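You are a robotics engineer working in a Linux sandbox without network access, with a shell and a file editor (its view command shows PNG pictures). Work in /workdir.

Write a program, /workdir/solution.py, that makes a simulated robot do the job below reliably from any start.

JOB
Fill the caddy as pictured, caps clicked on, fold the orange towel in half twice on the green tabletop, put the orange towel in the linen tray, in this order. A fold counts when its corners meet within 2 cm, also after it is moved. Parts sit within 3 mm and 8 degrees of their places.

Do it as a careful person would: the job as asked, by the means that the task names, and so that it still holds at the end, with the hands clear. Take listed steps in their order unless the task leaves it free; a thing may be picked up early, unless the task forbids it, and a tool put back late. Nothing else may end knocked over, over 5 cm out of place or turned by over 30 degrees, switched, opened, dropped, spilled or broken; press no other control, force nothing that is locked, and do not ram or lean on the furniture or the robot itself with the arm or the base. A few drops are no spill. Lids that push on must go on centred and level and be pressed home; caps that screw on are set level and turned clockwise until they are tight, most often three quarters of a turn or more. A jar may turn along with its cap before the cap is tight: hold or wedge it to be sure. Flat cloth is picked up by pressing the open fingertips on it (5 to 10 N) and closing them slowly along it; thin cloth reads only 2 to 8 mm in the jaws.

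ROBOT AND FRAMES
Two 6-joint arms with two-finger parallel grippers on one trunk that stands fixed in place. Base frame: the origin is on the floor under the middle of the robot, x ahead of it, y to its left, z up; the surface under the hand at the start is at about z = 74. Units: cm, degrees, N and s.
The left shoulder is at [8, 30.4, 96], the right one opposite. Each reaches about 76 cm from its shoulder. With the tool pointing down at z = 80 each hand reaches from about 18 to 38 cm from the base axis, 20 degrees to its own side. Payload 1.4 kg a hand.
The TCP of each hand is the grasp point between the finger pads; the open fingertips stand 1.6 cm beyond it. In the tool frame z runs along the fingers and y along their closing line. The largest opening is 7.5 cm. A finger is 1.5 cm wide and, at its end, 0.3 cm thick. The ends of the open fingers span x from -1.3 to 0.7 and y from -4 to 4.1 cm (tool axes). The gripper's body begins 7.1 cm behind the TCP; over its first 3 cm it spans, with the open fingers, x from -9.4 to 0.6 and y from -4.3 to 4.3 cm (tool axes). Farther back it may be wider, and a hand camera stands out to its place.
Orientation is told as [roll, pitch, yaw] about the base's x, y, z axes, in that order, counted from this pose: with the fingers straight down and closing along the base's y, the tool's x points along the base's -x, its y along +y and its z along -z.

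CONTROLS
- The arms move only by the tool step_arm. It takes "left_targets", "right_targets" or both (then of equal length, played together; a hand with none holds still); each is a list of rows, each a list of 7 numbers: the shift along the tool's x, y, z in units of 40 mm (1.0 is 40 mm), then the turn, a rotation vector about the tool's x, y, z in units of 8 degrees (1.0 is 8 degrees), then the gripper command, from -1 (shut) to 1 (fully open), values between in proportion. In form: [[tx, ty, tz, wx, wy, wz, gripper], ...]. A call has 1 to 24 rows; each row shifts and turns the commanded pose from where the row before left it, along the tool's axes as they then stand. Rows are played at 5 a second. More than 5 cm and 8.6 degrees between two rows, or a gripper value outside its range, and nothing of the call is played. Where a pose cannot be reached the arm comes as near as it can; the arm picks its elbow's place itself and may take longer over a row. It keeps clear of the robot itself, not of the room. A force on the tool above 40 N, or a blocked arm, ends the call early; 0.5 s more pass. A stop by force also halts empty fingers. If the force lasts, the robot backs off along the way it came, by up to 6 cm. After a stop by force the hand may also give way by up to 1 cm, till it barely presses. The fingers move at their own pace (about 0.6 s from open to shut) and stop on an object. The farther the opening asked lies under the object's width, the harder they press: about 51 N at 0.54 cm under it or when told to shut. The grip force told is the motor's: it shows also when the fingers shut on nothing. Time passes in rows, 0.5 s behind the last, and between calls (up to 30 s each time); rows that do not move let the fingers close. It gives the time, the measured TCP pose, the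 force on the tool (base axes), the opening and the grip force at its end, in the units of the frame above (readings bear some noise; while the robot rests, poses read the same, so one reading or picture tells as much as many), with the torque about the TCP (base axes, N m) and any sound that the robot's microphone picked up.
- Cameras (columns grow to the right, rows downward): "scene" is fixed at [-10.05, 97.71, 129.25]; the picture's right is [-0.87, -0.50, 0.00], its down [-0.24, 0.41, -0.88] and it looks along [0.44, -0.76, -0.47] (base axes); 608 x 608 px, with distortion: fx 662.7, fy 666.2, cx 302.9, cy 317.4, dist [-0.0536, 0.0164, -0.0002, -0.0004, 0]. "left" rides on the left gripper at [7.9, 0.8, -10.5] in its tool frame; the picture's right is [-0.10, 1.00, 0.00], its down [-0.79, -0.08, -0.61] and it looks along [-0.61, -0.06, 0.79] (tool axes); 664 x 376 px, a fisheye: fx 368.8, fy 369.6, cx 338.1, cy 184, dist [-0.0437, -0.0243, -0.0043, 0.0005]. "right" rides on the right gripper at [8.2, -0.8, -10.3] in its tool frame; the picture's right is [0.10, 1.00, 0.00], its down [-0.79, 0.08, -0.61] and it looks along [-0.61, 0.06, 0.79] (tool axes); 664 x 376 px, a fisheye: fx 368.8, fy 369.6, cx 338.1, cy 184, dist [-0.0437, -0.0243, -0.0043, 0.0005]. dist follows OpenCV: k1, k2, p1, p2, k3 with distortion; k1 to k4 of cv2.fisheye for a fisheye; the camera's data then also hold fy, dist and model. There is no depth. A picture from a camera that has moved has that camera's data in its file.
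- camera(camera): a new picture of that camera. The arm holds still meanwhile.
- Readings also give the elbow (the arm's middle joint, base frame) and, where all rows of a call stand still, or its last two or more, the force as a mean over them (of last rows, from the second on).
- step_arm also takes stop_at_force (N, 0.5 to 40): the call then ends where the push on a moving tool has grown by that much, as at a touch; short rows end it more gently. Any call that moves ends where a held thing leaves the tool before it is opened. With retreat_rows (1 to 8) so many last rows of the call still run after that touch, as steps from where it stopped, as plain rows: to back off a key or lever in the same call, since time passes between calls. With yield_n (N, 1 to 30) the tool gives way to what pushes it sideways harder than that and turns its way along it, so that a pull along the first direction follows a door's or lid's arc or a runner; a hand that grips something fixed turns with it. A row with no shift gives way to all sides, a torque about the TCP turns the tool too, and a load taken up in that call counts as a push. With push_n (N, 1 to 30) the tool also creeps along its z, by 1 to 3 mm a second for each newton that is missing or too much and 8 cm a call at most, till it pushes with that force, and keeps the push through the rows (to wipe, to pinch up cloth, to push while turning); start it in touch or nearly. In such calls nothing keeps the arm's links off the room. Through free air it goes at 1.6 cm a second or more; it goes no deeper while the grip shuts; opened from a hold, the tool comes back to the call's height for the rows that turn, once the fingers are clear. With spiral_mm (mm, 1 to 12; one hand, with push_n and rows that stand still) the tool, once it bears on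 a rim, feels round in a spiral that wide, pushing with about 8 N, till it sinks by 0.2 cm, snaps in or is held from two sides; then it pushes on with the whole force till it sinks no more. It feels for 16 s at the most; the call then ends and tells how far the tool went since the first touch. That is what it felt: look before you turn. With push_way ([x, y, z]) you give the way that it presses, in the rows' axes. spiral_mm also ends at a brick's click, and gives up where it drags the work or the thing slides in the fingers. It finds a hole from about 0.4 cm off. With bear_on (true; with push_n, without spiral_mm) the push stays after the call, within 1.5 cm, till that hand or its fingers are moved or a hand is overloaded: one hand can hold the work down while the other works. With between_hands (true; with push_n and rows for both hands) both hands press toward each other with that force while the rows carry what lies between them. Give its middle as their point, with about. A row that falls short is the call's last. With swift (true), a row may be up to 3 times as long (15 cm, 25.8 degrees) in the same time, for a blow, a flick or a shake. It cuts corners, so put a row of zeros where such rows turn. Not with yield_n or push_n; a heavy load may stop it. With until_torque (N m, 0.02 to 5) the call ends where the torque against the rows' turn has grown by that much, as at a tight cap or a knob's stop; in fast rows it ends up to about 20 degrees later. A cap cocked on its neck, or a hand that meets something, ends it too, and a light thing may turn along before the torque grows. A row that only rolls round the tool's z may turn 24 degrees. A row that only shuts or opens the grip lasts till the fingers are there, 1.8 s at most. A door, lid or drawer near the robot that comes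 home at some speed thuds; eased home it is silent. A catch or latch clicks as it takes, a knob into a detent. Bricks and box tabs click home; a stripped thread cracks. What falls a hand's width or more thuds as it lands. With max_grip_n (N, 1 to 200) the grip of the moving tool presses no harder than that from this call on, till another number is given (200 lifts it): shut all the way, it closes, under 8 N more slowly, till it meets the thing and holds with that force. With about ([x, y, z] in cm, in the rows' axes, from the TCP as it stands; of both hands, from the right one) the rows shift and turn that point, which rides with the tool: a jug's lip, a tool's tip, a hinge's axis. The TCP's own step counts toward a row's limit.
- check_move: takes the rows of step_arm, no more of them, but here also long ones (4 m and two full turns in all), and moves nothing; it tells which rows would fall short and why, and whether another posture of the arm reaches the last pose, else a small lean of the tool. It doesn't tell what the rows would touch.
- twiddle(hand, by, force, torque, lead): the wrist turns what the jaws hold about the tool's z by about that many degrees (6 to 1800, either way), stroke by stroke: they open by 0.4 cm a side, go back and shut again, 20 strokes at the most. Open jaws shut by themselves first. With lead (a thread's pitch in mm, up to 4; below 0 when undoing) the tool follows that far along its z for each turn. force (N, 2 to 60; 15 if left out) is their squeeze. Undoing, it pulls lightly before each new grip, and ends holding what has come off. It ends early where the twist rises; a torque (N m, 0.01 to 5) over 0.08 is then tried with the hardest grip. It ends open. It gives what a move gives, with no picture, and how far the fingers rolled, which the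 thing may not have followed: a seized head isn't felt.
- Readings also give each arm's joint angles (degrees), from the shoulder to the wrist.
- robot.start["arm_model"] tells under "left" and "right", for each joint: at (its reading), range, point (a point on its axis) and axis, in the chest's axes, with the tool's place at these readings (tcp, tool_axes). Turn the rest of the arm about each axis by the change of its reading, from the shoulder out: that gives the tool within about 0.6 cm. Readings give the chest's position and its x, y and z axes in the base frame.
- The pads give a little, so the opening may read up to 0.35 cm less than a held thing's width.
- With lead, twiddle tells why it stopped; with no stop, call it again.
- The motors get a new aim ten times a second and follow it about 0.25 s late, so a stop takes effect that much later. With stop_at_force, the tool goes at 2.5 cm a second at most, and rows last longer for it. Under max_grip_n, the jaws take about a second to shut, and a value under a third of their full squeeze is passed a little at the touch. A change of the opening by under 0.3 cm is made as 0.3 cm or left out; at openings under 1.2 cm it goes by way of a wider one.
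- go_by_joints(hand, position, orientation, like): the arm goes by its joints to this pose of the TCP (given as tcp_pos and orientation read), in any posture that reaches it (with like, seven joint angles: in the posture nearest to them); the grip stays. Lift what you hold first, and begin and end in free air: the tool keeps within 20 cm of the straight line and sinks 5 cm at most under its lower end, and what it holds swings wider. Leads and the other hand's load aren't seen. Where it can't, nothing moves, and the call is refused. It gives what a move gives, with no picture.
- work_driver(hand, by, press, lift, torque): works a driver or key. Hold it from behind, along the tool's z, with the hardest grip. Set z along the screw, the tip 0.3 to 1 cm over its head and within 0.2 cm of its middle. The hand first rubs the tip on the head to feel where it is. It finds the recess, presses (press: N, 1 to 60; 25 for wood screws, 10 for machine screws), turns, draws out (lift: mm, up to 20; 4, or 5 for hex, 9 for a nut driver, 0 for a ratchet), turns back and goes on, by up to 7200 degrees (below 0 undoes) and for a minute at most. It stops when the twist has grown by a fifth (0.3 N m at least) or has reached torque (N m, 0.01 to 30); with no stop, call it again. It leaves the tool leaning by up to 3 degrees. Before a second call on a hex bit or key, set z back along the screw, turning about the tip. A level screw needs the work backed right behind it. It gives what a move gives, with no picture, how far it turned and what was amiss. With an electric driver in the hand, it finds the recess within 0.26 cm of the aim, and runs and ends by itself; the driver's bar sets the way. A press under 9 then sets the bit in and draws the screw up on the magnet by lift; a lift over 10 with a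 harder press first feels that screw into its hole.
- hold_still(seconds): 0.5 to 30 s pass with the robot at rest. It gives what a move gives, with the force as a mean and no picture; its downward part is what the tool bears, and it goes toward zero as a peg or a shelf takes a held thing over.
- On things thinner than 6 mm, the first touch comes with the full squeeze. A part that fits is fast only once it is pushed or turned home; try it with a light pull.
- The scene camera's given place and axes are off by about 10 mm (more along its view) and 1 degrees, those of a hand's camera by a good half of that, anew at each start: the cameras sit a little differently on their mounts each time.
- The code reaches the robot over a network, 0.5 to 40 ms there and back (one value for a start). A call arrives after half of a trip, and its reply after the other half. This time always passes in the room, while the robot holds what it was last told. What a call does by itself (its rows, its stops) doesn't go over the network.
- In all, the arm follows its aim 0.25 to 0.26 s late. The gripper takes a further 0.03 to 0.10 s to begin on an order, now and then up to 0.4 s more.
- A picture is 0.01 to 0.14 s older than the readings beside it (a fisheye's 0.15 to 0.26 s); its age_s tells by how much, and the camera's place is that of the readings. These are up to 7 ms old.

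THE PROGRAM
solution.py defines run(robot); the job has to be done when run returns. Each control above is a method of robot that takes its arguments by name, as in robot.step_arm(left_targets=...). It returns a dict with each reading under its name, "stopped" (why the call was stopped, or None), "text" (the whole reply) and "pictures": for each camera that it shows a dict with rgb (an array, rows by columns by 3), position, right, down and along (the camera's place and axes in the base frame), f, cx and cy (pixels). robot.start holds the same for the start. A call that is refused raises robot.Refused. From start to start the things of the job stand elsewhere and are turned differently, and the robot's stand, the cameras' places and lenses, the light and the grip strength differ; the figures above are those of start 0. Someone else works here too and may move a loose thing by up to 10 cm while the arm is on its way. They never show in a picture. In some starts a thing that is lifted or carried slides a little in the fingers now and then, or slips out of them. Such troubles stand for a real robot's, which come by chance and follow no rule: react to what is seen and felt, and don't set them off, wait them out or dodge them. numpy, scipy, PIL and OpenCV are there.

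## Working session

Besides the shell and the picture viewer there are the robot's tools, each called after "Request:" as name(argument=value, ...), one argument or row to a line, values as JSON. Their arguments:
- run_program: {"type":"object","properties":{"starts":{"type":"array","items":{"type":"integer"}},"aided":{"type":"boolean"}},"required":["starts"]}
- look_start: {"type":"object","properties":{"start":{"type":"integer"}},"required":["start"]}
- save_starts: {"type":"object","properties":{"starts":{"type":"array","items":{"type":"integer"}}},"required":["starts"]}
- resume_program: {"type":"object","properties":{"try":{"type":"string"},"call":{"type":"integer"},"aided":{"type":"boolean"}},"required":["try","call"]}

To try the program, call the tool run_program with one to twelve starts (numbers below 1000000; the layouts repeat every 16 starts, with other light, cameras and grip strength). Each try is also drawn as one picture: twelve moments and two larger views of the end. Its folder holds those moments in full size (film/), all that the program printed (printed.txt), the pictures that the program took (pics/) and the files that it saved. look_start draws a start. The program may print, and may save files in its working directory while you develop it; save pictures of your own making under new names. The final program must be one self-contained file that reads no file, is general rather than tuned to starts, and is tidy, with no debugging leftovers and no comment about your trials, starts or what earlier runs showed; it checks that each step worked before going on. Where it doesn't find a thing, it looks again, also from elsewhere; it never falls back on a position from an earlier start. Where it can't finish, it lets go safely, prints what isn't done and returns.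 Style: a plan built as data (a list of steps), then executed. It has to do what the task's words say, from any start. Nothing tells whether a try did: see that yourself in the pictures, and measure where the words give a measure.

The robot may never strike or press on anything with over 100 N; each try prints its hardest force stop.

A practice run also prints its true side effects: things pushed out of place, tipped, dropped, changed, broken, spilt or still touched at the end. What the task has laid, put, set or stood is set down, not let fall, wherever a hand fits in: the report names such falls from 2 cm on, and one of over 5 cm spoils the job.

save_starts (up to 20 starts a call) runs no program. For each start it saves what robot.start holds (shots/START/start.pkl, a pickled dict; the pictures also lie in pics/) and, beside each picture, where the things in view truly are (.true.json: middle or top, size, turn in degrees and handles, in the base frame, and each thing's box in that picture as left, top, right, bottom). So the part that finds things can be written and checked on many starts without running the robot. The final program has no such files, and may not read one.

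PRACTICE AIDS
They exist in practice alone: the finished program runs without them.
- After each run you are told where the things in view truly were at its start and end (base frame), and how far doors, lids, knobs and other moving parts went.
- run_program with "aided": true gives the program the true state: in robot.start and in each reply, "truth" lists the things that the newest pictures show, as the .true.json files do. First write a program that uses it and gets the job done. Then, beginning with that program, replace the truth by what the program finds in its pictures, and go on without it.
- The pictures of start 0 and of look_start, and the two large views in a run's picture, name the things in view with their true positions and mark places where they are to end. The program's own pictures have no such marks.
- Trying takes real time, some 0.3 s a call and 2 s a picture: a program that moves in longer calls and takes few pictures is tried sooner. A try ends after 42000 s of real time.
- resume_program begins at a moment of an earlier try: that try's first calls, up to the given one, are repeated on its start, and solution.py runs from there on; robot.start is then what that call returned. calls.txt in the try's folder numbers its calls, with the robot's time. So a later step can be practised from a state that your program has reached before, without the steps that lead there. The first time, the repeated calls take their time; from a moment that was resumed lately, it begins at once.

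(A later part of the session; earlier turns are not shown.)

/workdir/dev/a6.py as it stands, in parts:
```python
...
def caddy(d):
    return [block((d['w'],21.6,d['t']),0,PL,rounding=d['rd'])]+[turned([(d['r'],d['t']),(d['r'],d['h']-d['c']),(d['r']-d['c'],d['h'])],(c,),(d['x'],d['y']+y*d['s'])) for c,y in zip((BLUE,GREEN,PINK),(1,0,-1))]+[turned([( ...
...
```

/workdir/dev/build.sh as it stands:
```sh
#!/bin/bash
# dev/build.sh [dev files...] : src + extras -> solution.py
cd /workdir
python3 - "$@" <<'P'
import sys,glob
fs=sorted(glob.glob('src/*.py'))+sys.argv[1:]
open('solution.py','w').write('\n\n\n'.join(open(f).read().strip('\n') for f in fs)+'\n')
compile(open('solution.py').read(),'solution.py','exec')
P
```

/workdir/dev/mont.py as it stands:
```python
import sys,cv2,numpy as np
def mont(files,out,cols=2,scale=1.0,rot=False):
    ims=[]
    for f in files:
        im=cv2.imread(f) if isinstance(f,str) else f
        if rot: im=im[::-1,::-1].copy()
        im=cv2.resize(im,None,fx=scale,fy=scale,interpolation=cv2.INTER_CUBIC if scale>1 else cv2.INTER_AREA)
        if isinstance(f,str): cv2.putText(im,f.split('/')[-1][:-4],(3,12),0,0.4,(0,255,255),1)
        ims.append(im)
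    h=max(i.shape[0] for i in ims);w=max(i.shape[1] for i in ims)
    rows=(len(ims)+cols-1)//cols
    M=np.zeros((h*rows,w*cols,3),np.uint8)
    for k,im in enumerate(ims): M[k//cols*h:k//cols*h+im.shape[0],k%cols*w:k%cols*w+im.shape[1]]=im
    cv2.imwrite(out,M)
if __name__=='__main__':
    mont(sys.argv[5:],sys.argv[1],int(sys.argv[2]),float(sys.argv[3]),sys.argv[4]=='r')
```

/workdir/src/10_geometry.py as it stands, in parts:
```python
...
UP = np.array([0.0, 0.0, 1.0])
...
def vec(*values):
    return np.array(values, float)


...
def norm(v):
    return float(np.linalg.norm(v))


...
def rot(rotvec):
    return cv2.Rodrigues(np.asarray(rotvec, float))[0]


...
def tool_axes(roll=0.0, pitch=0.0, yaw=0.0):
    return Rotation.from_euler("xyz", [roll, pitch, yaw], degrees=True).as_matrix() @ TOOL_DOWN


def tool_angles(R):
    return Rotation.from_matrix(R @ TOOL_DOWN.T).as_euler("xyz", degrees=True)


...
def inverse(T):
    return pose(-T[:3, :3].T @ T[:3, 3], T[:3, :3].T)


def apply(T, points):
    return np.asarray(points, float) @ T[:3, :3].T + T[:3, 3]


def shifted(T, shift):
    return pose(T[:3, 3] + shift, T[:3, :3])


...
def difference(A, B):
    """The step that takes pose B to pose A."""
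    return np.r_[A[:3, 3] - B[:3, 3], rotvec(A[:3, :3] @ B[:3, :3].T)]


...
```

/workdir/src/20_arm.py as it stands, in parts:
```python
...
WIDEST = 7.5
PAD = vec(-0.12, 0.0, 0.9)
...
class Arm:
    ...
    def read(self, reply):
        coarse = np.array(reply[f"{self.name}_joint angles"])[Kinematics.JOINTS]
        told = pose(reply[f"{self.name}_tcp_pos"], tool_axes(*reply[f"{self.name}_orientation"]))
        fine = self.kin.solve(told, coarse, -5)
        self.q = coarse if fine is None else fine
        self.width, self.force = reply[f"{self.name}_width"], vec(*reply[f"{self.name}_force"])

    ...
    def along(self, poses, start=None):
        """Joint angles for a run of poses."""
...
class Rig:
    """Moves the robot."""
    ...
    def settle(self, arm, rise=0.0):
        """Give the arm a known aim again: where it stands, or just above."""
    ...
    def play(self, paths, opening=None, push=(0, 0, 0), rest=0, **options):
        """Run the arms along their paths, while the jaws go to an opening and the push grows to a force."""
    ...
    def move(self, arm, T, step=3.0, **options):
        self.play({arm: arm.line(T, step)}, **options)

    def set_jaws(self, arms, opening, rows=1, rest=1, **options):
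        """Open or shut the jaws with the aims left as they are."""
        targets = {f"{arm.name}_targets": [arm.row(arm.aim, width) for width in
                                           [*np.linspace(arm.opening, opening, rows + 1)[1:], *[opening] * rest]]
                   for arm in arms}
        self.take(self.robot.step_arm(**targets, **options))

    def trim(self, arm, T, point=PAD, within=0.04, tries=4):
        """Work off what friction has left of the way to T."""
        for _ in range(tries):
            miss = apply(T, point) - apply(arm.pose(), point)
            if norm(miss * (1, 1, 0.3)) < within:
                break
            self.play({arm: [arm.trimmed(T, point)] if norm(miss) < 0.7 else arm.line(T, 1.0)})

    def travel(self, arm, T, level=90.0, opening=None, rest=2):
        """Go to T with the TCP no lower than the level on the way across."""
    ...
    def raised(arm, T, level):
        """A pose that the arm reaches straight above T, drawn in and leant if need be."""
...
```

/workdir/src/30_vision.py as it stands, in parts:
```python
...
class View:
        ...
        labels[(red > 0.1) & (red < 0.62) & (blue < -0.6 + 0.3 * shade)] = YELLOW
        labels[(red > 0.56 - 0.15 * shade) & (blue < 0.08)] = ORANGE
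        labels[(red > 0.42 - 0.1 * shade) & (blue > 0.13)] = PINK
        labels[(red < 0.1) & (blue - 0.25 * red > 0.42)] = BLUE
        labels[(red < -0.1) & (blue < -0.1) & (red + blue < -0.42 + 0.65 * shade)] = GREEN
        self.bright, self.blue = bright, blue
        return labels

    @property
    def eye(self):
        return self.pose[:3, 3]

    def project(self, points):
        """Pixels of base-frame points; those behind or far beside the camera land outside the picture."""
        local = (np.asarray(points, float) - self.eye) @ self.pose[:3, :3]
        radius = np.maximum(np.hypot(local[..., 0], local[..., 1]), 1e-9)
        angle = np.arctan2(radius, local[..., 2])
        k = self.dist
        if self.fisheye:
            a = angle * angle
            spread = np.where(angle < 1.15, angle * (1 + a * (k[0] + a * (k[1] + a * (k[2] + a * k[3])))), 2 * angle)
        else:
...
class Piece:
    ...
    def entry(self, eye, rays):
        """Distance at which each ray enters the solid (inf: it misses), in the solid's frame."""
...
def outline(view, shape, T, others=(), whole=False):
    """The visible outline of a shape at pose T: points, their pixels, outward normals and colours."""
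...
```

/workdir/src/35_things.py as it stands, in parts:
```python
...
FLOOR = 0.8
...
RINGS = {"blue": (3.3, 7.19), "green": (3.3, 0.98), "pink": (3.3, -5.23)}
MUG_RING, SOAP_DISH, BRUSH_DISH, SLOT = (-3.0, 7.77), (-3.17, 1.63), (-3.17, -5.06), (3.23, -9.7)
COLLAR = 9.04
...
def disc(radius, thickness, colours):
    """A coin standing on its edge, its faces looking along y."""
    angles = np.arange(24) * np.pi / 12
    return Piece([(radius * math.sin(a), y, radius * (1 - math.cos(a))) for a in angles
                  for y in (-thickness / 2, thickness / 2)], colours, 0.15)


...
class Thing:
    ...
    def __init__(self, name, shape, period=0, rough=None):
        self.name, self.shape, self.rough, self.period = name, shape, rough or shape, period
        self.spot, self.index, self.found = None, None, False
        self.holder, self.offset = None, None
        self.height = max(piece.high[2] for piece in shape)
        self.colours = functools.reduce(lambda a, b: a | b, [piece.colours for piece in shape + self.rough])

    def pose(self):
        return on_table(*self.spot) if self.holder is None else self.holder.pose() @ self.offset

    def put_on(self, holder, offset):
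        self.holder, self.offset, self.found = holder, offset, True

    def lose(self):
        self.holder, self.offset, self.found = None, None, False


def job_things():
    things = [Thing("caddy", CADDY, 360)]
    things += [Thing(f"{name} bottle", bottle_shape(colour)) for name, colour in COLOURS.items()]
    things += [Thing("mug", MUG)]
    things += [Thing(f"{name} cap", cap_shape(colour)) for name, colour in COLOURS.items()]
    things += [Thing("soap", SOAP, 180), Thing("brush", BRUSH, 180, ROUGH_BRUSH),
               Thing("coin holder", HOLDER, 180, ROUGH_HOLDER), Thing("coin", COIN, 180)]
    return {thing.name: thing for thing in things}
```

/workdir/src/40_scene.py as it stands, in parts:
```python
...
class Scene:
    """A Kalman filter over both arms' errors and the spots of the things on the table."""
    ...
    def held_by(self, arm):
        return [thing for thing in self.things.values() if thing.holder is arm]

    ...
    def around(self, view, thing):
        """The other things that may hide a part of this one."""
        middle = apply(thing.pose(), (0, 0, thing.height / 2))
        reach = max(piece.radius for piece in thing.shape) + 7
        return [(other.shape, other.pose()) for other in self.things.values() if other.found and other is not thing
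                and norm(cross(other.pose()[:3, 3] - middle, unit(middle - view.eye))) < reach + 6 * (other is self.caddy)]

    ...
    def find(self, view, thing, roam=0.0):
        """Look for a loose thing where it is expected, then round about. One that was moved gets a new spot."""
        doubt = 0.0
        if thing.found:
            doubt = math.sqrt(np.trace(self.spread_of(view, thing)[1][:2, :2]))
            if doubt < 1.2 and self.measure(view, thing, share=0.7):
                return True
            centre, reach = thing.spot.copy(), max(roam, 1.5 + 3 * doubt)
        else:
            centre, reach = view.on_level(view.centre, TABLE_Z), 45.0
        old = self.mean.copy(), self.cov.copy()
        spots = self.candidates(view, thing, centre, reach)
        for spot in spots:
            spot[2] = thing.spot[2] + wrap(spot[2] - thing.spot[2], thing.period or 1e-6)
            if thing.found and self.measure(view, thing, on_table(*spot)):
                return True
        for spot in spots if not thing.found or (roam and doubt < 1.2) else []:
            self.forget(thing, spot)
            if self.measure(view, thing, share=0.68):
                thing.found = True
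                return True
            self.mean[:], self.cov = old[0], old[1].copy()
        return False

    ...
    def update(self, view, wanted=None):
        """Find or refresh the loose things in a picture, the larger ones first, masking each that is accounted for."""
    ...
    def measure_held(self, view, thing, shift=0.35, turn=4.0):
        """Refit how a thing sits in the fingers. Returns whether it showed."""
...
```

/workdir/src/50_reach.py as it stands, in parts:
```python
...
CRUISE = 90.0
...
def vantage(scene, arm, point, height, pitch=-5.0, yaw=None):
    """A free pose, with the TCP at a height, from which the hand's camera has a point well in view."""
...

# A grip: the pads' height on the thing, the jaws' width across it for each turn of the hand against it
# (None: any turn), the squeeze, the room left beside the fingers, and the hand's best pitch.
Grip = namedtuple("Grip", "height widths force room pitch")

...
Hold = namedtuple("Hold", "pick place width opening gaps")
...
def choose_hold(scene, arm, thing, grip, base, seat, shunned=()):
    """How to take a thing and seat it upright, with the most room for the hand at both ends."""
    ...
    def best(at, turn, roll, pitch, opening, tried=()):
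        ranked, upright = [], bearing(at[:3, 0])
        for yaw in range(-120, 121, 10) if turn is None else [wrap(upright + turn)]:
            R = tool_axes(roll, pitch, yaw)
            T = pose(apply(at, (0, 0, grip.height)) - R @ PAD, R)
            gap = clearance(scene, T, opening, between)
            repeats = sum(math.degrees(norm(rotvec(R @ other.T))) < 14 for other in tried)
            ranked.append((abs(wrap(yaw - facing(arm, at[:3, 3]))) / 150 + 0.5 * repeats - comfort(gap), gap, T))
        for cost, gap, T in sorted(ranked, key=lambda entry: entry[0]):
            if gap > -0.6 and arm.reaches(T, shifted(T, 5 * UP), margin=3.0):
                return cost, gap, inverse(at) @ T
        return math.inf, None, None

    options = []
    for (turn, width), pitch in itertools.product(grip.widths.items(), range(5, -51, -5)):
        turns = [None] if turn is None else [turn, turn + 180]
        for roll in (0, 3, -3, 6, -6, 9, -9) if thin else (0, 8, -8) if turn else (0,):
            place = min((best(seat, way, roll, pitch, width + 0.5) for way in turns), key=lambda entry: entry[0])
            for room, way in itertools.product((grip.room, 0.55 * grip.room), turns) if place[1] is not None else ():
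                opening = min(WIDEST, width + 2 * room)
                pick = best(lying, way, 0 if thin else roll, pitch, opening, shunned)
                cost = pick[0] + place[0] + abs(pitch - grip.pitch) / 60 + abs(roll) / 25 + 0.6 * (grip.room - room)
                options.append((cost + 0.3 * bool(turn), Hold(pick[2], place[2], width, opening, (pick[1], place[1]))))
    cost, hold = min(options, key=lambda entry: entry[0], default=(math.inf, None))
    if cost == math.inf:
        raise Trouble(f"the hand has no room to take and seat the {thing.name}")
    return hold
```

```bash
cd /workdir && python3 - <<'E'
s=open('src/35_things.py').read()
s=s.replace('''    """A coin standing on its edge, its faces looking along y."""''','''    """A coin about its middle, its faces looking along y."""''').replace("radius * (1 - math.cos(a)))","radius * math.cos(a))")
s=s.replace('''    return {thing.name: thing for thing in things}''','''    things[-1].put_on(things[-2], pose((0, 0, 1.75)))
    return {thing.name: thing for thing in things}''')
s=s.replace('''        self.spot, self.index, self.found = None, None, False
''','''        self.spot, self.index, self.placed = None, None, False
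''')
s=s.replace('''    def pose(self):
        return on_table''','''    @property
    def found(self):
        return self.holder.found if isinstance(self.holder, Thing) else self.placed

    def pose(self):
        return on_table''')
s=s.replace("self.holder, self.offset, self.found = holder, offset, True","self.holder, self.offset, self.placed = holder, offset, True").replace("self.holder, self.offset, self.found = None, None, False","self.holder, self.offset, self.placed = None, None, False")
open('src/35_things.py','w').write(s)
s=open('src/40_scene.py').read()
s=s.replace("thing.found = True","thing.put_on(None, None)")
open('src/40_scene.py','w').write(s)
s=open('src/50_reach.py').read()
s=s.replace('''# A grip: the pads' height on the thing, the jaws' width across it for each turn of the hand against it
# (None: any turn), the squeeze, the room left beside the fingers, and the hand's best pitch.
Grip = namedtuple("Grip", "height widths force room pitch")''','''# A grip: the height of the point taken on the thing, that point in the tool's frame, the jaws' width for each
# turn of the hand against the thing (None: any turn), the squeeze, the room beside the fingers, the best pitch.
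Grip = namedtuple("Grip", "height point widths force room pitch")''')
s=s.replace("- R @ PAD, R)","- R @ grip.point, R)")
a=s.index('    options = []');b=s.index('    cost, hold = min')
s=s[:a]+'''    def cheapest(entries):
        return min(entries, key=lambda entry: entry[0])

    def taken(turns, width, roll, pitches):
        entries = []
        for room, turn, pitch in itertools.product((grip.room, 0.55 * grip.room), turns, pitches):
            opening = min(WIDEST, width + 2 * room)
            cost, gap, T = best(lying, turn, roll, pitch, opening, shunned)
            entries.append((cost + 0.6 * (grip.room - room) + abs(pitch - grip.pitch) / 120, gap, T, opening))
        return cheapest(entries)

    options, pitches = [], range(5, -51, -5)
    any_way = taken((0, 180), grip.widths[0], 0, pitches) if thin else None
    for (turn, width), pitch in itertools.product(grip.widths.items(), pitches):
        turns = [None] if turn is None else [turn, turn + 180]
        for roll in range(-12, 13, 3) if thin else (0, 8, -8) if turn else (0,):
            cost, gap, place = cheapest(best(seat, way, roll, pitch, width + 0.5) for way in turns)
            if place is not None:
                pick = any_way or taken(turns, width, roll, [pitch])
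                cost += pick[0] + abs(pitch - grip.pitch) / 120 + abs(roll) / 30 + 0.3 * bool(turn)
                options.append((cost, Hold(pick[2], place, width, pick[3], (pick[1], gap))))
'''+s[b:]
open('src/50_reach.py','w').write(s)
E
cat > src/60_parts.py <<'E'
# ---------------------------------------------------------------- filling the caddy

SURVEY = [(36, 28, 96, 0, 0), (22, 46, 98, 0, 0), (23, 14, 98, 0, 0), (30, 40, 98, 0, 80), (30, 22, 98, 0, -70),
          (28, 22, 98, 0, 95), (40, 50, 97, 0, 0), (42, 8, 97, 0, 0), (24, 54, 98, 5, 35), (30, 46, 98, 0, -95),
          (26, 4, 98, 5, -30), (24, 30, 100, 10, 0)]
PARK = {"left": (30, 44, 99, -10, 0), "right": (28, -33, 100, -10, 0)}

# A seat: what goes in, onto what and where, how it is taken, and how far below the rim it ends.
Seat = namedtuple("Seat", "thing base at grip depth")


def station(x, y, z, pitch, yaw):
    return pose((x, y, z), tool_axes(0, pitch, yaw))


class Filler:
    """Takes the loose parts with the left hand and seats them."""

    def __init__(self, rig, scene):
        self.rig, self.scene, self.arm = rig, scene, rig.left

    def look(self, wanted=None):
        view = self.scene.look(self.arm)
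        for thing in self.scene.held_by(self.arm):
            self.scene.measure_held(view, thing)
        return view, self.scene.update(view, wanted)

    def survey(self, least=3):
        """Look over the table from one place after another until all things are found."""
        for count, place in enumerate(SURVEY, 1):
            self.rig.travel(self.arm, station(*place), 95.0, WIDEST)
            self.look()
            if count >= least and all(thing.found for thing in self.scene.things.values()):
                return

    def take(self, seat, shunned):
        """Take a thing from the table and lift it. Returns the hold, or None if the thing was not there."""
        rig, scene, arm = self.rig, self.scene, self.arm
        thing, base, grip = scene.things[seat.thing], scene.things[seat.base], seat.grip
        loose = thing.holder or thing
        hold = choose_hold(scene, arm, thing, grip, base, base.pose() @ pose(seat.at), shunned)
        planned = thing.pose()
        _, pitch, yaw = tool_angles((planned @ hold.pick)[:3, :3])
        rig.travel(arm, vantage(scene, arm, apply(planned, (0, 0, thing.height / 2)), CRUISE, pitch, yaw), CRUISE, WIDEST)
        for stage, rise in enumerate((thing.height - grip.height + 2.2, 0.0, 0.0)):
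            seen = loose in self.look(loose)[1]
            drift = difference(thing.pose(), planned)
            if (stage < 2 and not seen) or norm(drift[:3]) > 1.2 or norm(drift[3:]) > 0.2:
                self.lift()
                return None
            target = shifted(thing.pose() @ hold.pick, rise * UP)
            if stage == 0:
                rig.travel(arm, target, CRUISE, hold.opening)
            elif stage == 1:
                rig.move(arm, target, 1.2)
            rig.trim(arm, target, within=0.2 if stage == 0 else 0.13, tries=2)
        rig.set_jaws([arm], 0.0, rest=5, max_grip_n=grip.force)
        offset = inverse(arm.pose()) @ thing.pose()
        offset[1, 3] -= apply(offset, (0, 0, grip.height))[1]
        print("  took", thing.name, arm.width, hold.width, hold.gaps, tool_angles(arm.pose()[:3, :3]))
        if not -0.5 < arm.width - hold.width < 0.3 or arm.width < 0.07:
            rig.set_jaws([arm], hold.opening)
            self.lift()
            return None
        thing.put_on(arm, offset)
        rig.move(arm, shifted(arm.pose(), 3 * UP), 1.0, rest=2)
        self.look()
        return hold

    def lift(self, level=CRUISE):
        now = self.arm.pose()
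        if now[2, 3] < level - 0.5:
            self.rig.move(self.arm, self.rig.raised(self.arm, now, level), 2.5)

    def seated_pose(self, seat, hold, shift=(0, 0, 0), tilt=(0, 0, 0)):
        """The hand's pose with the thing in its seat, but for a shift and a tilt in the seat's frame."""
        thing, base = self.scene.things[seat.thing], self.scene.things[seat.base]
        upright = (hold.place @ inverse(hold.pick))[:3, :3]
        return base.pose() @ pose(vec(*seat.at) + shift, rot(np.radians(tilt)) @ upright) @ inverse(thing.offset)

    def bring(self, seat, hold):
        """Carry the thing to just above its seat."""
        rig, scene, arm = self.rig, self.scene, self.arm
        thing = scene.things[seat.thing]
        level = CRUISE - 2.5 + (arm.pose()[2, 3] - thing.pose()[2, 3])
        over = self.seated_pose(seat, hold, (0, 0, seat.depth + 4.0))
        rig.travel(arm, over, max(level, CRUISE))
        self.look()
        rig.move(arm, self.seated_pose(seat, hold, (0, 0, seat.depth + 0.9)), 1.0, rest=2)
        self.look()

    def release(self, seat, hold):
        rig, scene, arm = self.rig, self.scene, self.arm
        thing, base = scene.things[seat.thing], scene.things[seat.base]
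        rig.set_jaws([arm], min(WIDEST, hold.width + 0.7), rest=3)
        thing.put_on(base, pose(seat.at))
        self.lift(arm.pose()[2, 3] + 5)
        self.lift()


BOTTLE_GRIP = Grip(6.6, PAD, {None: 3.8}, 18, 1.2, -10)
CAP_GRIP = Grip(1.3, PAD, {None: 2.7}, 30, 1.0, -10)
SEATS = [*(Seat(f"{name} bottle", "caddy", (*at, FLOOR), BOTTLE_GRIP, 2.57) for name, at in RINGS.items()),
         *(Seat(f"{name} cap", f"{name} bottle", (0, 0, COLLAR), CAP_GRIP, 1.16) for name in RINGS),
         Seat("soap", "caddy", (*SOAP_DISH, FLOOR), Grip(1.95, PAD, {0: 5.0, 90: 3.4}, 12, 1.0, -20), 0.87),
         Seat("brush", "caddy", (*BRUSH_DISH, FLOOR), Grip(1.4, PAD, {0: 6.4, 90: 2.4}, 15, 1.0, -20), 0.87),
         Seat("mug", "caddy", (*MUG_RING, FLOOR), Grip(5.6, PAD, {None: 4.85}, 12, 1.2, -20), 1.57),
         Seat("coin", "caddy", (*SLOT, FLOOR + 1.3), Grip(0.0, PAD + (0, 0, 1.05), {0: 0.2}, 15, 1.0, -15), 1.22)]
E
cat > dev/dbg.py <<'E'
import time,pickle
np.set_printoptions(suppress=True,linewidth=250,precision=2)
NAMES={'caddy':'shower caddy','blue bottle':'shampoo bottle','green bottle':'shower gel bottle','pink bottle':'conditioner bottle','mug':'tooth mug','blue cap':'blue bottle cap','green cap':'green bottle cap','pink cap':'pink bottle cap','soap':'guest soap','brush':'small nail brush','coin holder':'token holder','coin':'shower coin'}
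TRUTH={};LOG=[]
_look=Scene.look
def _look2(self,arm):
    rb=self.rig.robot;keep={}
    class P:
        def camera(s,camera):
            keep['p']=rb.camera(camera=camera);return keep['p']
    self.rig.robot=P();trav=arm.travelled
    try: v=_look(self,arm)
    finally: self.rig.robot=rb
    for t in keep['p'].get('truth',[]): TRUTH[t['name']]=t
    v.number=len(LOG);LOG.append(v);return v
Scene.look=_look2
_update=Scene.update
def _update2(self,view,wanted=None):
    seen=_update(self,view,wanted)
    im=np.ascontiguousarray(view.rgb[...,::-1].astype(np.uint8))
    for t in self.things.values():
        if t.found:
            for x in outline(view,t.shape,t.pose(),self.around(view,t))[1]: cv2.circle(im,tuple(np.rint(x*16).astype(int)),10,(0,0,255) if t in seen else (255,255,0),-1,cv2.LINE_AA,4)
    cv2.imwrite('o%03d.jpg'%view.number,im[::-1,::-1]);LOG[view.number]=None
    print('   pic',view.number,','.join(t.name[0]+t.name.split()[-1][:2] for t in self.things.values() if t in seen))
    return seen
Scene.update=_update2
def tru(n): return np.array(TRUTH[NAMES[n]]['centre'])
E
cat > dev/e9.py <<'E'
def run(robot):
    rig=Rig(robot);sc=Scene(rig);F=Filler(rig,sc);arm=rig.left
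    for a in rig.arms: rig.settle(a)
    rig.travel(rig.right,station(*PARK['right']),95)
    F.survey()
    for seat in (SEATS[1],):
        hold=F.take(seat,[]);th=sc.things[seat.thing];F.bring(seat,hold)
        print('offset',th.offset[:3,3],'rel true',tru(seat.thing)-tru('caddy'),'est',apply(th.pose(),(0,0,5.1))-apply(sc.caddy.pose(),(0,0,1.7)))
        foot=lambda: apply(inverse(sc.caddy.pose()),th.pose()[:3,3])-seat.at
        for mode in ('plain','tilt'):
          for e in ((0,0),(.15,0),(-.15,0),(0,.15),(0,-.15),(.3,0),(-.3,0),(0,.3),(0,-.3)):
            e=vec(*e,0);d=seat.depth;pt=th.offset[:3,3]
            P=lambda x,z,t=0:F.seated_pose(seat,hold,e+(x,0,d+z),(0,t,0))
            c0=tru('caddy')
            if mode=='plain':
                rig.move(arm,P(0,.4),.5);rig.trim(arm,P(0,.4),pt,.06,3);a=foot()
                rig.move(arm,P(0,-1.2),.3);b=foot()
            else:
                rig.move(arm,P(.35,.8,-10),.7);rig.trim(arm,P(.35,.8,-10),pt,.1,2);a=foot()
                rig.play({arm:arm.along([P(.35,.5,-10),P(.35,.25,-10),P(.3,0,-10),P(.1,-.1,-10),P(-.1,-.2,-10),P(-.25,-.3,-9),P(-.25,-.5,-7),P(-.2,-.75,-5),P(-.2,-1,-2),P(-.2,-1.2,0)])});b=foot()
            f=arm.force
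            rig.move(arm,P(0,1.2),.6,rest=2);F.look()
            print(mode,e[:2],'hover',a,'end',b,'IN' if b[2]<d-.7 else 'BLOCKED','F',f,'caddy moved',tru('caddy')-c0,'off',th.offset[:3,3])
E
dev/build.sh dev/dbg.py dev/e9.py
```

```text
(no output)
```

Request:
run_program(
  starts=[23],
  aided=true,
)

```text
start 23: the program ran to its end; ended at 172 s after 140 calls; force stops 0; side effects: kit green is still touched; picture: runs/011_start23/film.png
truly, at the start (base frame, cm): shampoo bottle middle [31.9, 37.2, 79.1], turned 161.0 degrees; shower gel bottle middle [33.5, 44.5, 79.1], turned -62.0 degrees; conditioner bottle middle [42.3, 34.4, 79.1], turned -65.0 degrees; tooth mug middle [36.8, 25.3, 77.5], turned 148.0 degrees; guest soap middle [44.3, 19.5, 75.1], turned 107.0 degrees; small nail brush middle [47.6, 43.2, 75.2], turned -40.0 degrees; shower coin middle [50.4, 5.8, 75.8], turned -66.0 degrees; blue bottle cap middle [35.0, 15.4, 75.0], turned -60.0 degrees; green bottle cap middle [50.1, 35.2, 75.0], turned 43.0 degrees; pink bottle cap middle [52.5, -0.1, 75.0], turned -100.0 degrees; orange towel middle [54.8, -13.9, 76.1], its own corners [[54.0, -8.1, 74.2], [63.0, -21.8, 74.3], [55.5, -26.9, 75.0], [47.4, -3.0, 74.3]], 25% lying open; green tabletop top [62.0, -11.0, 74.0], turned 90.0 degrees; kit basket top [47.6, -45.5, 74.4], turned -89.0 degrees; token holder middle [50.6, 5.9, 74.7], turned -66.0 degrees; shower caddy middle [60.0, 26.5, 75.7], turned -90.0 degrees
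truly, at the end (base frame, cm): shampoo bottle middle [31.9, 37.2, 79.1], turned 161.0 degrees; shower gel bottle middle [61.5, 27.1, 83.1], turned -95.0 degrees; conditioner bottle middle [42.3, 34.4, 79.1], turned -65.0 degrees; tooth mug middle [36.8, 25.3, 77.5], turned 148.0 degrees; guest soap middle [44.3, 19.5, 75.1], turned 107.0 degrees; small nail brush middle [47.6, 43.2, 75.2], turned -40.0 degrees; shower coin middle [50.4, 5.8, 75.8], turned -66.0 degrees; blue bottle cap middle [35.0, 15.4, 75.0], turned -60.0 degrees; green bottle cap middle [50.1, 35.2, 75.0], turned 43.0 degrees; pink bottle cap middle [52.5, -0.1, 75.0], turned -100.0 degrees; orange towel middle [54.8, -13.9, 76.1], its own corners [[54.0, -8.1, 74.2], [63.0, -21.8, 74.3], [55.5, -26.9, 75.0], [47.4, -3.0, 74.3]], 25% lying open; green tabletop top [62.0, -11.0, 74.0], turned 90.0 degrees; shower caddy middle [59.4, 26.4, 75.7], turned -90.0 degrees; leaflet middle [79.3, 25.2, 87.3], turned -89.0 degrees; token holder middle [50.6, 5.9, 74.7], turned -66.0 degrees; linen tray middle [47.6, -45.5, 76.2], turned -89.0 degrees
ain [0.15 0.  ] hover [ 0.15 -0.    2.85] end [ 0.43 -0.04  1.01] IN F [1.2 0.5 1.4] caddy moved [0. 0. 0.] off [2.66 0.03 7.36]
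   pic 11 cca
plain [-0.15  0.  ] hover [-0.28  0.03  2.71] end [ 0.28 -0.    2.1 ] BLOCKED F [4.1 0.5 5.7] caddy moved [0. 0. 0.] off [2.83 0.07 7.18]
   pic 12 cca
plain [0.   0.15] hover [-0.09  0.18  3.01] end [0.56 0.15 1.53] IN F [-0.3  0.   1. ] caddy moved [0. 0. 0.] off [2.8  0.07 7.22]
   pic 13 cca
plain [ 0.   -0.15] hover [-0.13 -0.2   3.26] end [-0.07 -0.09  2.16] BLOCKED F [-5.9 -0.6  2.8] caddy moved [0. 0. 0.] off [2.86 0.06 7.14]
   pic 14 cca
plain [0.3 0. ] hover [-0.01 -0.09  2.45] end [0.53 0.06 0.99] IN F [ 3.4 -0.4  0.9] caddy moved [-0.1  0.   0. ] off [2.87 0.09 7.07]
   pic 15 cca
plain [-0.3  0. ] hover [-0.26 -0.04  3.02] end [0.72 0.08 2.14] BLOCKED F [ 7.7 -0.4  4.4] caddy moved [0. 0. 0.] off [3.53 0.15 6.42]
   pic 16 cca
plain [0.  0.3] hover [0.14 0.3  2.96] end [0.44 0.2  1.39] IN F [-3.9 -0.1  0.7] caddy moved [0. 0. 0.] off [3.5  0.07 6.43]
   pic 17 cca
plain [ 0.  -0.3] hover [-0.02 -0.34  2.84] end [ 0.39 -0.17  1.7 ] IN F [1.4 0.1 1.2] caddy moved [0. 0. 0.] off [3.48 0.09 6.45]
   pic 18 cca
tilt [0. 0.] hover [-0.29 -0.13  3.29] end [0.42 0.   1.49] IN F [-4.8 -0.6 -1.2] caddy moved [0. 0. 0.] off [3.47 0.1  6.46]
   pic 19 cca
tilt [0.15 0.  ] hover [ 0.5  -0.02  3.34] end [0.23 0.06 1.5 ] IN F [-6.5  1.2 -0.5] caddy moved [-0.1  0.   0. ] off [3.42 0.06 6.53]
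   pic 20 cca
tilt [-0.15  0.  ] hover [0.15 0.02 3.21] end [ 0.29 -0.02  1.43] IN F [-7.5  1.  -1.6] caddy moved [-0.1  0.   0. ] off [3.42 0.06 6.53]
   pic 21 cca
tilt [0.   0.15] hover [0.04 0.16 3.16] end [0.18 0.01 1.4 ] IN F [-9.5  0.6 -2.2] caddy moved [-0.1  0.   0. ] off [3.42 0.06 6.53]
   pic 22 cca
tilt [ 0.   -0.15] hover [ 0.35 -0.16  3.34] end [ 0.11 -0.08  1.4 ] IN F [-7.8 -0.1 -1.8] caddy moved [-0.1 -0.1  0. ] off [3.27 0.09 6.67]
   pic 23 cca
tilt [0.3 0. ] hover [0.68 0.   3.39] end [ 0.24 -0.06  1.23] IN F [-8.4  0.5 -0.9] caddy moved [0. 0. 0.] off [3.23 0.09 6.69]
   pic 24 cca
tilt [-0.3  0. ] hover [ 0.27 -0.04  3.41] end [-0.08 -0.11  2.38] BLOCKED F [-8.3  0.9  1. ] caddy moved [0. 0. 0.] off [3.23 0.09 6.69]
   pic 25 cca
tilt [0.  0.3] hover [0.58 0.28 3.53] end [0.26 0.15 1.43] IN F [-5.9 -0.4 -1.5] caddy moved [-0.1  0.   0. ] off [3.21 0.06 6.72]
   pic 26 cca
tilt [ 0.  -0.3] hover [ 0.23 -0.4   3.25] end [ 0.51 -0.51  2.41] BLOCKED F [ 0.1 -0.6  2.3] caddy moved [0. 0. 0.] off [3.3  0.12 6.62]
```

```bash
cd /workdir && head -22 runs/011_start23/printed.txt; ls runs/011_start23 | head -50 | tr '\n' ' '; cd runs/011_start23; D=$(dirname $(find . -name o005.jpg)); python3 ../../dev/mont.py ../../v/a.png 2 1 n $D/o00{4,5,6,7,8,9}.jpg $D/o016.jpg $D/o026.jpg
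```

```text
   pic 0 cca,gbo,pbo,bca,gca,pca,sso,cho
   pic 1 mmu,bca,gca,pca,sso,bbr,cho
   pic 2 cca,bbo,gbo,pbo,mmu,bca,sso,cho
   pic 3 cca,bbo,gbo,pbo,mmu,sso,bbr
   pic 4 cca,gbo,mmu,gca,bbr
   pic 5 cca,bbo,gbo
  took green bottle 3.67 3.8 (np.float64(1.5301538543928803), np.float64(3.067114924356237)) [ -0.23 -25.54  30.33]
   pic 6 cca,bbo,mmu,bbr
   pic 7 
   pic 8 cca
offset [2.56 0.03 7.11] rel true [2.8 0.8 6.8] est [3.03 0.78 6.6 ]
   pic 9 cca
plain [0. 0.] hover [-0.47  0.03  2.71] end [0.35 0.07 1.12] IN F [15.7 -0.9 -1.3] caddy moved [0. 0. 0.] off [2.7  0.01 7.3 ]
   pic 10 cca
plain [0.15 0.  ] hover [ 0.15 -0.    2.85] end [ 0.43 -0.04  1.01] IN F [1.2 0.5 1.4] caddy moved [0. 0. 0.] off [2.66 0.03 7.36]
   pic 11 cca
plain [-0.15  0.  ] hover [-0.28  0.03  2.71] end [ 0.28 -0.    2.1 ] BLOCKED F [4.1 0.5 5.7] caddy moved [0. 0. 0.] off [2.83 0.07 7.18]
   pic 12 cca
plain [0.   0.15] hover [-0.09  0.18  3.01] end [0.56 0.15 1.53] IN F [-0.3  0.   1. ] caddy moved [0. 0. 0.] off [2.8  0.07 7.22]
   pic 13 cca
plain [ 0.   -0.15] hover [-0.13 -0.2   3.26] end [-0.07 -0.09  2.16] BLOCKED F [-5.9 -0.6  2.8] caddy moved [0. 0. 0.] off [2.86 0.06 7.14]
   pic 14 cca
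calls.txt film film.png o000.jpg o001.jpg o002.jpg o003.jpg o004.jpg o005.jpg o006.jpg o007.jpg o008.jpg o009.jpg o010.jpg o011.jpg o012.jpg o013.jpg o014.jpg o015.jpg o016.jpg o017.jpg o018.jpg o019.jpg o020.jpg o021.jpg o022.jpg o023.jpg o024.jpg o025.jpg o026.jpg pics printed.txt solution.py 
```

View /workdir/v/a.png

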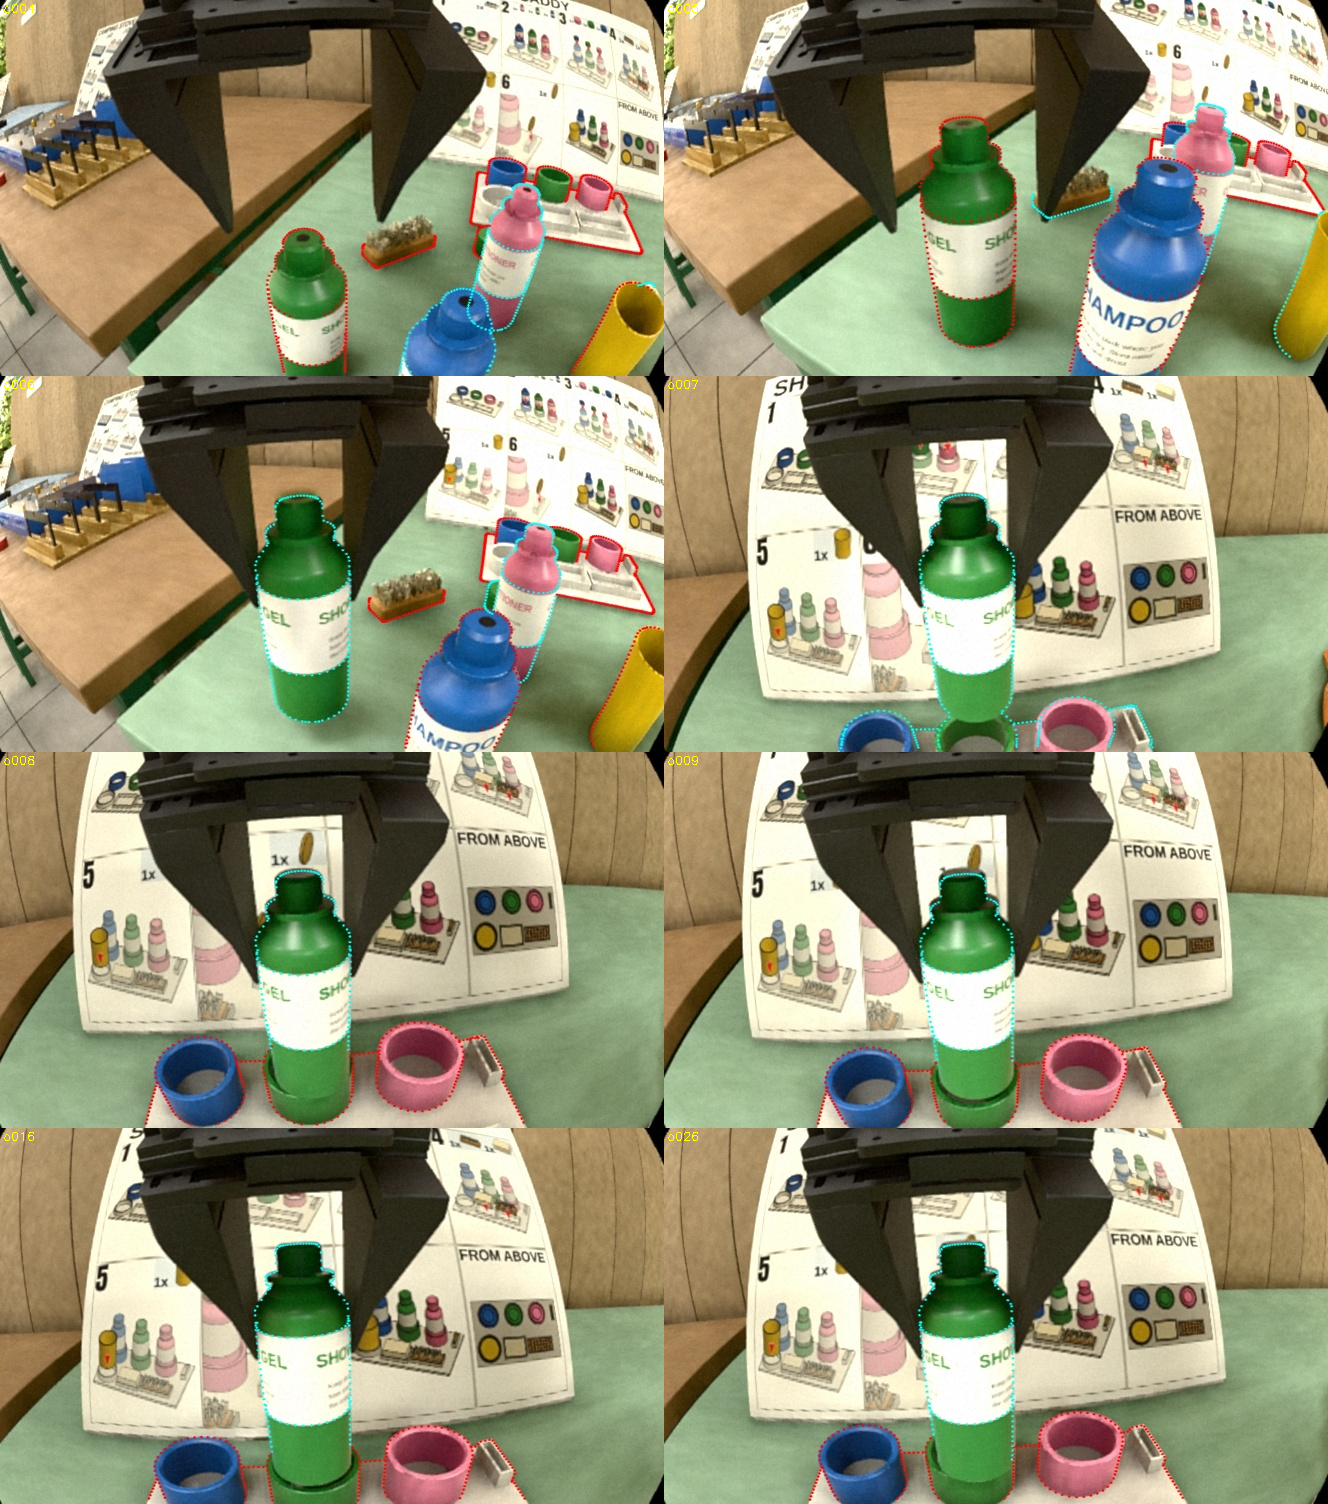

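```bash
cd /workdir && cat > dev/e10.py <<'E'
np.set_printoptions(suppress=True,linewidth=250,precision=2)
def run(robot):
    rig=Rig(robot);l,r=rig.arms
    rig.settle(l)
    for x,pitch in ((61,-25),(61,-38),(50,-10)):
        T=pose((x,27,90),tool_axes(0,pitch,0));rig.travel(l,T,94);print('q',l.q)
        for dz,step in ((-1,.3),(-2,.3),(-2.4,.3),(-1,1),(-2,1),(-3,.15)):
            U=shifted(T,dz*UP);rig.move(l,U,step);o=[]
            for k in range(3):
                o.append('%s F%s'%(difference(l.pose(),U)[:3],l.force.round(0)))
                if k==0: lag=(l.aim-l.q)[1:4]
                rig.set_jaws([l],7.5,rest=0)
            print(dz,step,lag,l.way[1:4],*o)
E
dev/build.sh dev/e10.py
```

```text
(no output)
```

Request:
run_program(
  starts=[23],
  aided=true,
)

```text
start 23: the program ran to its end; ended at 71 s after 76 calls; force stops 0; side effects: none; picture: runs/012_start23/film.png
truly, at the start (base frame, cm): shampoo bottle middle [31.9, 37.2, 79.1], turned 161.0 degrees; shower gel bottle middle [33.5, 44.5, 79.1], turned -62.0 degrees; conditioner bottle middle [42.3, 34.4, 79.1], turned -65.0 degrees; tooth mug middle [36.8, 25.3, 77.5], turned 148.0 degrees; guest soap middle [44.3, 19.5, 75.1], turned 107.0 degrees; small nail brush middle [47.6, 43.2, 75.2], turned -40.0 degrees; shower coin middle [50.4, 5.8, 75.8], turned -66.0 degrees; blue bottle cap middle [35.0, 15.4, 75.0], turned -60.0 degrees; green bottle cap middle [50.1, 35.2, 75.0], turned 43.0 degrees; pink bottle cap middle [52.5, -0.1, 75.0], turned -100.0 degrees; orange towel middle [54.8, -13.9, 76.1], its own corners [[54.0, -8.1, 74.2], [63.0, -21.8, 74.3], [55.5, -26.9, 75.0], [47.4, -3.0, 74.3]], 25% lying open; green tabletop top [62.0, -11.0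, 74.0], turned 90.0 degrees; kit basket top [47.6, -45.5, 74.4], turned -89.0 degrees; token holder middle [50.6, 5.9, 74.7], turned -66.0 degrees; shower caddy middle [60.0, 26.5, 75.7], turned -90.0 degrees
truly, at the end (base frame, cm): shampoo bottle middle [31.9, 37.2, 79.1], turned 161.0 degrees; shower gel bottle middle [33.5, 44.5, 79.1], turned -62.0 degrees; conditioner bottle middle [42.3, 34.4, 79.1], turned -65.0 degrees; tooth mug middle [36.8, 25.3, 77.5], turned 148.0 degrees; guest soap middle [44.3, 19.5, 75.1], turned 107.0 degrees; small nail brush middle [47.6, 43.2, 75.2], turned -40.0 degrees; shower coin middle [50.4, 5.8, 75.8], turned -66.0 degrees; blue bottle cap middle [35.0, 15.4, 75.0], turned -60.0 degrees; green bottle cap middle [50.1, 35.2, 75.0], turned 43.0 degrees; pink bottle cap middle [52.5, -0.1, 75.0], turned -100.0 degrees; orange towel middle [54.8, -13.9, 76.1], its own corners [[54.0, -8.1, 74.2], [63.0, -21.8, 74.3], [55.5, -26.9, 75.0], [47.4, -3.0, 74.3]], 25% lying open; green tabletop top [62.0, -11.0, 74.0], turned 90.0 degrees; kit basket top [47.6, -45.5, 74.4], turned -89.0 degrees; shower caddy middle [60.0, 26.5, 75.7], turned -90.0 degrees; token holder middle [50.6, 5.9, 74.7], turned -66.0 degrees; leaflet middle [79.3, 25.2, 87.3], turned -89.0 degrees
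[ 9. -1.  2.] [-0.07  0.06 -0.3 ] F[ 8. -2.  1.]
-2 0.3 [-1.31  1.36 -0.96] [-1  1 -1] [ 0.11 -0.04  0.22] F[15. -1.  3.] [-0.01 -0.01  0.03] F[9. 0. 0.] [-0.01 -0.01  0.03] F[ 9. -1.  1.]
-2.4 0.3 [0.9  0.25 0.06] [ 1  1 -1] [-0.01 -0.04 -0.31] F[2. 0. 1.] [-0.01 -0.04 -0.31] F[0. 0. 1.] [-0.01 -0.04 -0.31] F[0. 1. 2.]
-1 1 [0.35 0.18 0.07] [ 1 -1  1] [ 0.06 -0.02 -0.19] F[-7.  0. -2.] [ 0.06 -0.02 -0.2 ] F[-7.  1. -2.] [ 0.06 -0.02 -0.2 ] F[-8.  2. -1.]
-2 1 [-1.67  0.81 -0.92] [-1  1 -1] [-0.24 -0.03 -0.78] F[12. -1.  0.] [-0.19 -0.05 -0.66] F[ 9. -0.  2.] [-0.19 -0.05 -0.66] F[ 9. -0.  0.]
-3 0.15 [-1.5   1.02 -0.65] [-1  1 -1] [ 0.22 -0.01  0.31] F[ 8. -2.  0.] [ 0.21 -0.01  0.3 ] F[ 8. -1.  1.] [ 0.21 -0.01  0.3 ] F[ 8. -1.  0.]
q [ 3.69 40.   74.67 26.76 92.12  2.64]
-1 0.3 [ 0.41  0.31 -0.34] [ 1  1 -1] [ 0.04 -0.04  0.25] F[3. 1. 1.] [ 0.04 -0.03  0.23] F[2. 1. 2.] [ 0.04 -0.03  0.23] F[1. 1. 1.]
-2 0.3 [ 0.77  0.5  -0.59] [ 1  1 -1] [ 0.04 -0.02  0.4 ] F[-2.  1.  3.] [ 0.04 -0.02  0.4 ] F[-1. -0.  1.] [ 0.04 -0.02  0.4 ] F[-0.  0.  2.]
-2.4 0.3 [ 0.64  0.66 -0.81] [ 1  1 -1] [-0.02  0.03 -0.06] F[-0.  0.  1.] [-0.02  0.03 -0.06] F[-0.  0.  2.] [-0.02  0.03 -0.06] F[-1. -0.  2.]
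-1 1 [-1.11 -1.29  0.78] [-1 -1  1] [-0.3  -0.02 -0.77] F[-4.  0. -4.] [-0.23  0.01 -0.69] F[ 1. -0. -3.] [-0.23  0.01 -0.69] F[ 0. -0. -3.]
-2 1 [ 0.84 -0.13  0.48] [ 1  1 -1] [ 0.02  0.04 -0.1 ] F[-2. -0.  2.] [ 0.02  0.09 -0.09] F[0. 0. 1.] [ 0.02  0.09 -0.09] F[ 1. -0.  2.]
-3 0.15 [ 0.97  0.18 -0.14] [ 1  1 -1] [-0.02  0.06  0.21] F[ 0. -0.  2.] [-0.02  0.06  0.21] F[1. 1. 1.] [-0.02  0.06  0.21] F[1. 0. 2.]
q [ 4.31 40.32 68.54 60.96 90.81  3.94]
-1 0.3 [-0.95 -0.12 -0.05] [-1  1 -1] [-0.16 -0.21 -0.01] F[ 2. -1. -0.] [-0.15 -0.21 -0.01] F[ 3. -2. -1.] [-0.15 -0.21 -0.01] F[ 1. -0. -0.]
-2 0.3 [ 0.22  0.74 -0.37] [ 1  1 -1] [0.23 0.12 0.06] F[ 2. -0.  2.] [0.22 0.12 0.05] F[ 1. -1.  1.] [0.22 0.12 0.05] F[ 1. -0.  1.]
-2.4 0.3 [-1.18  0.8  -0.52] [-1  1 -1] [-0.08  0.03 -0.25] F[7. 0. 0.] [-0.09  0.02 -0.27] F[6. 0. 0.] [-0.09  0.02 -0.27] F[5. 0. 1.]
-1 1 [-1.45  0.18  0.02] [-1 -1  1] [ 0.07 -0.08  0.04] F[-3.  0. -2.] [ 0.08 -0.08  0.06] F[-1.  0. -2.] [ 0.08 -0.08  0.06] F[ 0.  1. -2.]
-2 1 [ 0.74  0.41 -0.06] [ 1  1 -1] [ 0.1  -0.06  0.05] F[-1. -0.  3.] [ 0.08 -0.09  0.  ] F[-1.  0.  2.] [ 0.08 -0.09  0.01] F[-0. -0.  2.]
-3 0.15 [0.63 0.08 0.08] [ 1  1 -1] [-0.12 -0.01 -0.22] F[-0.  0.  3.] [-0.13 -0.01 -0.22] F[ 0. -1.  2.] [-0.13 -0.01 -0.22] F[ 2. -1.  2.]
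```

```bash
cd /workdir && cat runs/012_start23/printed.txt
```

```text
q [ 3.24 56.42 38.73 58.58 91.54  2.91]
-1 0.3 [-1.57  1.48 -1.26] [-1  1 -1] [-0.07  0.06 -0.29] F[ 9. -2.  1.] [-0.07  0.06 -0.3 ] F[ 9. -1.  2.] [-0.07  0.06 -0.3 ] F[ 8. -2.  1.]
-2 0.3 [-1.31  1.36 -0.96] [-1  1 -1] [ 0.11 -0.04  0.22] F[15. -1.  3.] [-0.01 -0.01  0.03] F[9. 0. 0.] [-0.01 -0.01  0.03] F[ 9. -1.  1.]
-2.4 0.3 [0.9  0.25 0.06] [ 1  1 -1] [-0.01 -0.04 -0.31] F[2. 0. 1.] [-0.01 -0.04 -0.31] F[0. 0. 1.] [-0.01 -0.04 -0.31] F[0. 1. 2.]
-1 1 [0.35 0.18 0.07] [ 1 -1  1] [ 0.06 -0.02 -0.19] F[-7.  0. -2.] [ 0.06 -0.02 -0.2 ] F[-7.  1. -2.] [ 0.06 -0.02 -0.2 ] F[-8.  2. -1.]
-2 1 [-1.67  0.81 -0.92] [-1  1 -1] [-0.24 -0.03 -0.78] F[12. -1.  0.] [-0.19 -0.05 -0.66] F[ 9. -0.  2.] [-0.19 -0.05 -0.66] F[ 9. -0.  0.]
-3 0.15 [-1.5   1.02 -0.65] [-1  1 -1] [ 0.22 -0.01  0.31] F[ 8. -2.  0.] [ 0.21 -0.01  0.3 ] F[ 8. -1.  1.] [ 0.21 -0.01  0.3 ] F[ 8. -1.  0.]
q [ 3.69 40.   74.67 26.76 92.12  2.64]
-1 0.3 [ 0.41  0.31 -0.34] [ 1  1 -1] [ 0.04 -0.04  0.25] F[3. 1. 1.] [ 0.04 -0.03  0.23] F[2. 1. 2.] [ 0.04 -0.03  0.23] F[1. 1. 1.]
-2 0.3 [ 0.77  0.5  -0.59] [ 1  1 -1] [ 0.04 -0.02  0.4 ] F[-2.  1.  3.] [ 0.04 -0.02  0.4 ] F[-1. -0.  1.] [ 0.04 -0.02  0.4 ] F[-0.  0.  2.]
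-2.4 0.3 [ 0.64  0.66 -0.81] [ 1  1 -1] [-0.02  0.03 -0.06] F[-0.  0.  1.] [-0.02  0.03 -0.06] F[-0.  0.  2.] [-0.02  0.03 -0.06] F[-1. -0.  2.]
-1 1 [-1.11 -1.29  0.78] [-1 -1  1] [-0.3  -0.02 -0.77] F[-4.  0. -4.] [-0.23  0.01 -0.69] F[ 1. -0. -3.] [-0.23  0.01 -0.69] F[ 0. -0. -3.]
-2 1 [ 0.84 -0.13  0.48] [ 1  1 -1] [ 0.02  0.04 -0.1 ] F[-2. -0.  2.] [ 0.02  0.09 -0.09] F[0. 0. 1.] [ 0.02  0.09 -0.09] F[ 1. -0.  2.]
-3 0.15 [ 0.97  0.18 -0.14] [ 1  1 -1] [-0.02  0.06  0.21] F[ 0. -0.  2.] [-0.02  0.06  0.21] F[1. 1. 1.] [-0.02  0.06  0.21] F[1. 0. 2.]
q [ 4.31 40.32 68.54 60.96 90.81  3.94]
-1 0.3 [-0.95 -0.12 -0.05] [-1  1 -1] [-0.16 -0.21 -0.01] F[ 2. -1. -0.] [-0.15 -0.21 -0.01] F[ 3. -2. -1.] [-0.15 -0.21 -0.01] F[ 1. -0. -0.]
-2 0.3 [ 0.22  0.74 -0.37] [ 1  1 -1] [0.23 0.12 0.06] F[ 2. -0.  2.] [0.22 0.12 0.05] F[ 1. -1.  1.] [0.22 0.12 0.05] F[ 1. -0.  1.]
-2.4 0.3 [-1.18  0.8  -0.52] [-1  1 -1] [-0.08  0.03 -0.25] F[7. 0. 0.] [-0.09  0.02 -0.27] F[6. 0. 0.] [-0.09  0.02 -0.27] F[5. 0. 1.]
-1 1 [-1.45  0.18  0.02] [-1 -1  1] [ 0.07 -0.08  0.04] F[-3.  0. -2.] [ 0.08 -0.08  0.06] F[-1.  0. -2.] [ 0.08 -0.08  0.06] F[ 0.  1. -2.]
-2 1 [ 0.74  0.41 -0.06] [ 1  1 -1] [ 0.1  -0.06  0.05] F[-1. -0.  3.] [ 0.08 -0.09  0.  ] F[-1.  0.  2.] [ 0.08 -0.09  0.01] F[-0. -0.  2.]
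-3 0.15 [0.63 0.08 0.08] [ 1  1 -1] [-0.12 -0.01 -0.22] F[-0.  0.  3.] [-0.13 -0.01 -0.22] F[ 0. -1.  2.] [-0.13 -0.01 -0.22] F[ 2. -1.  2.]
```

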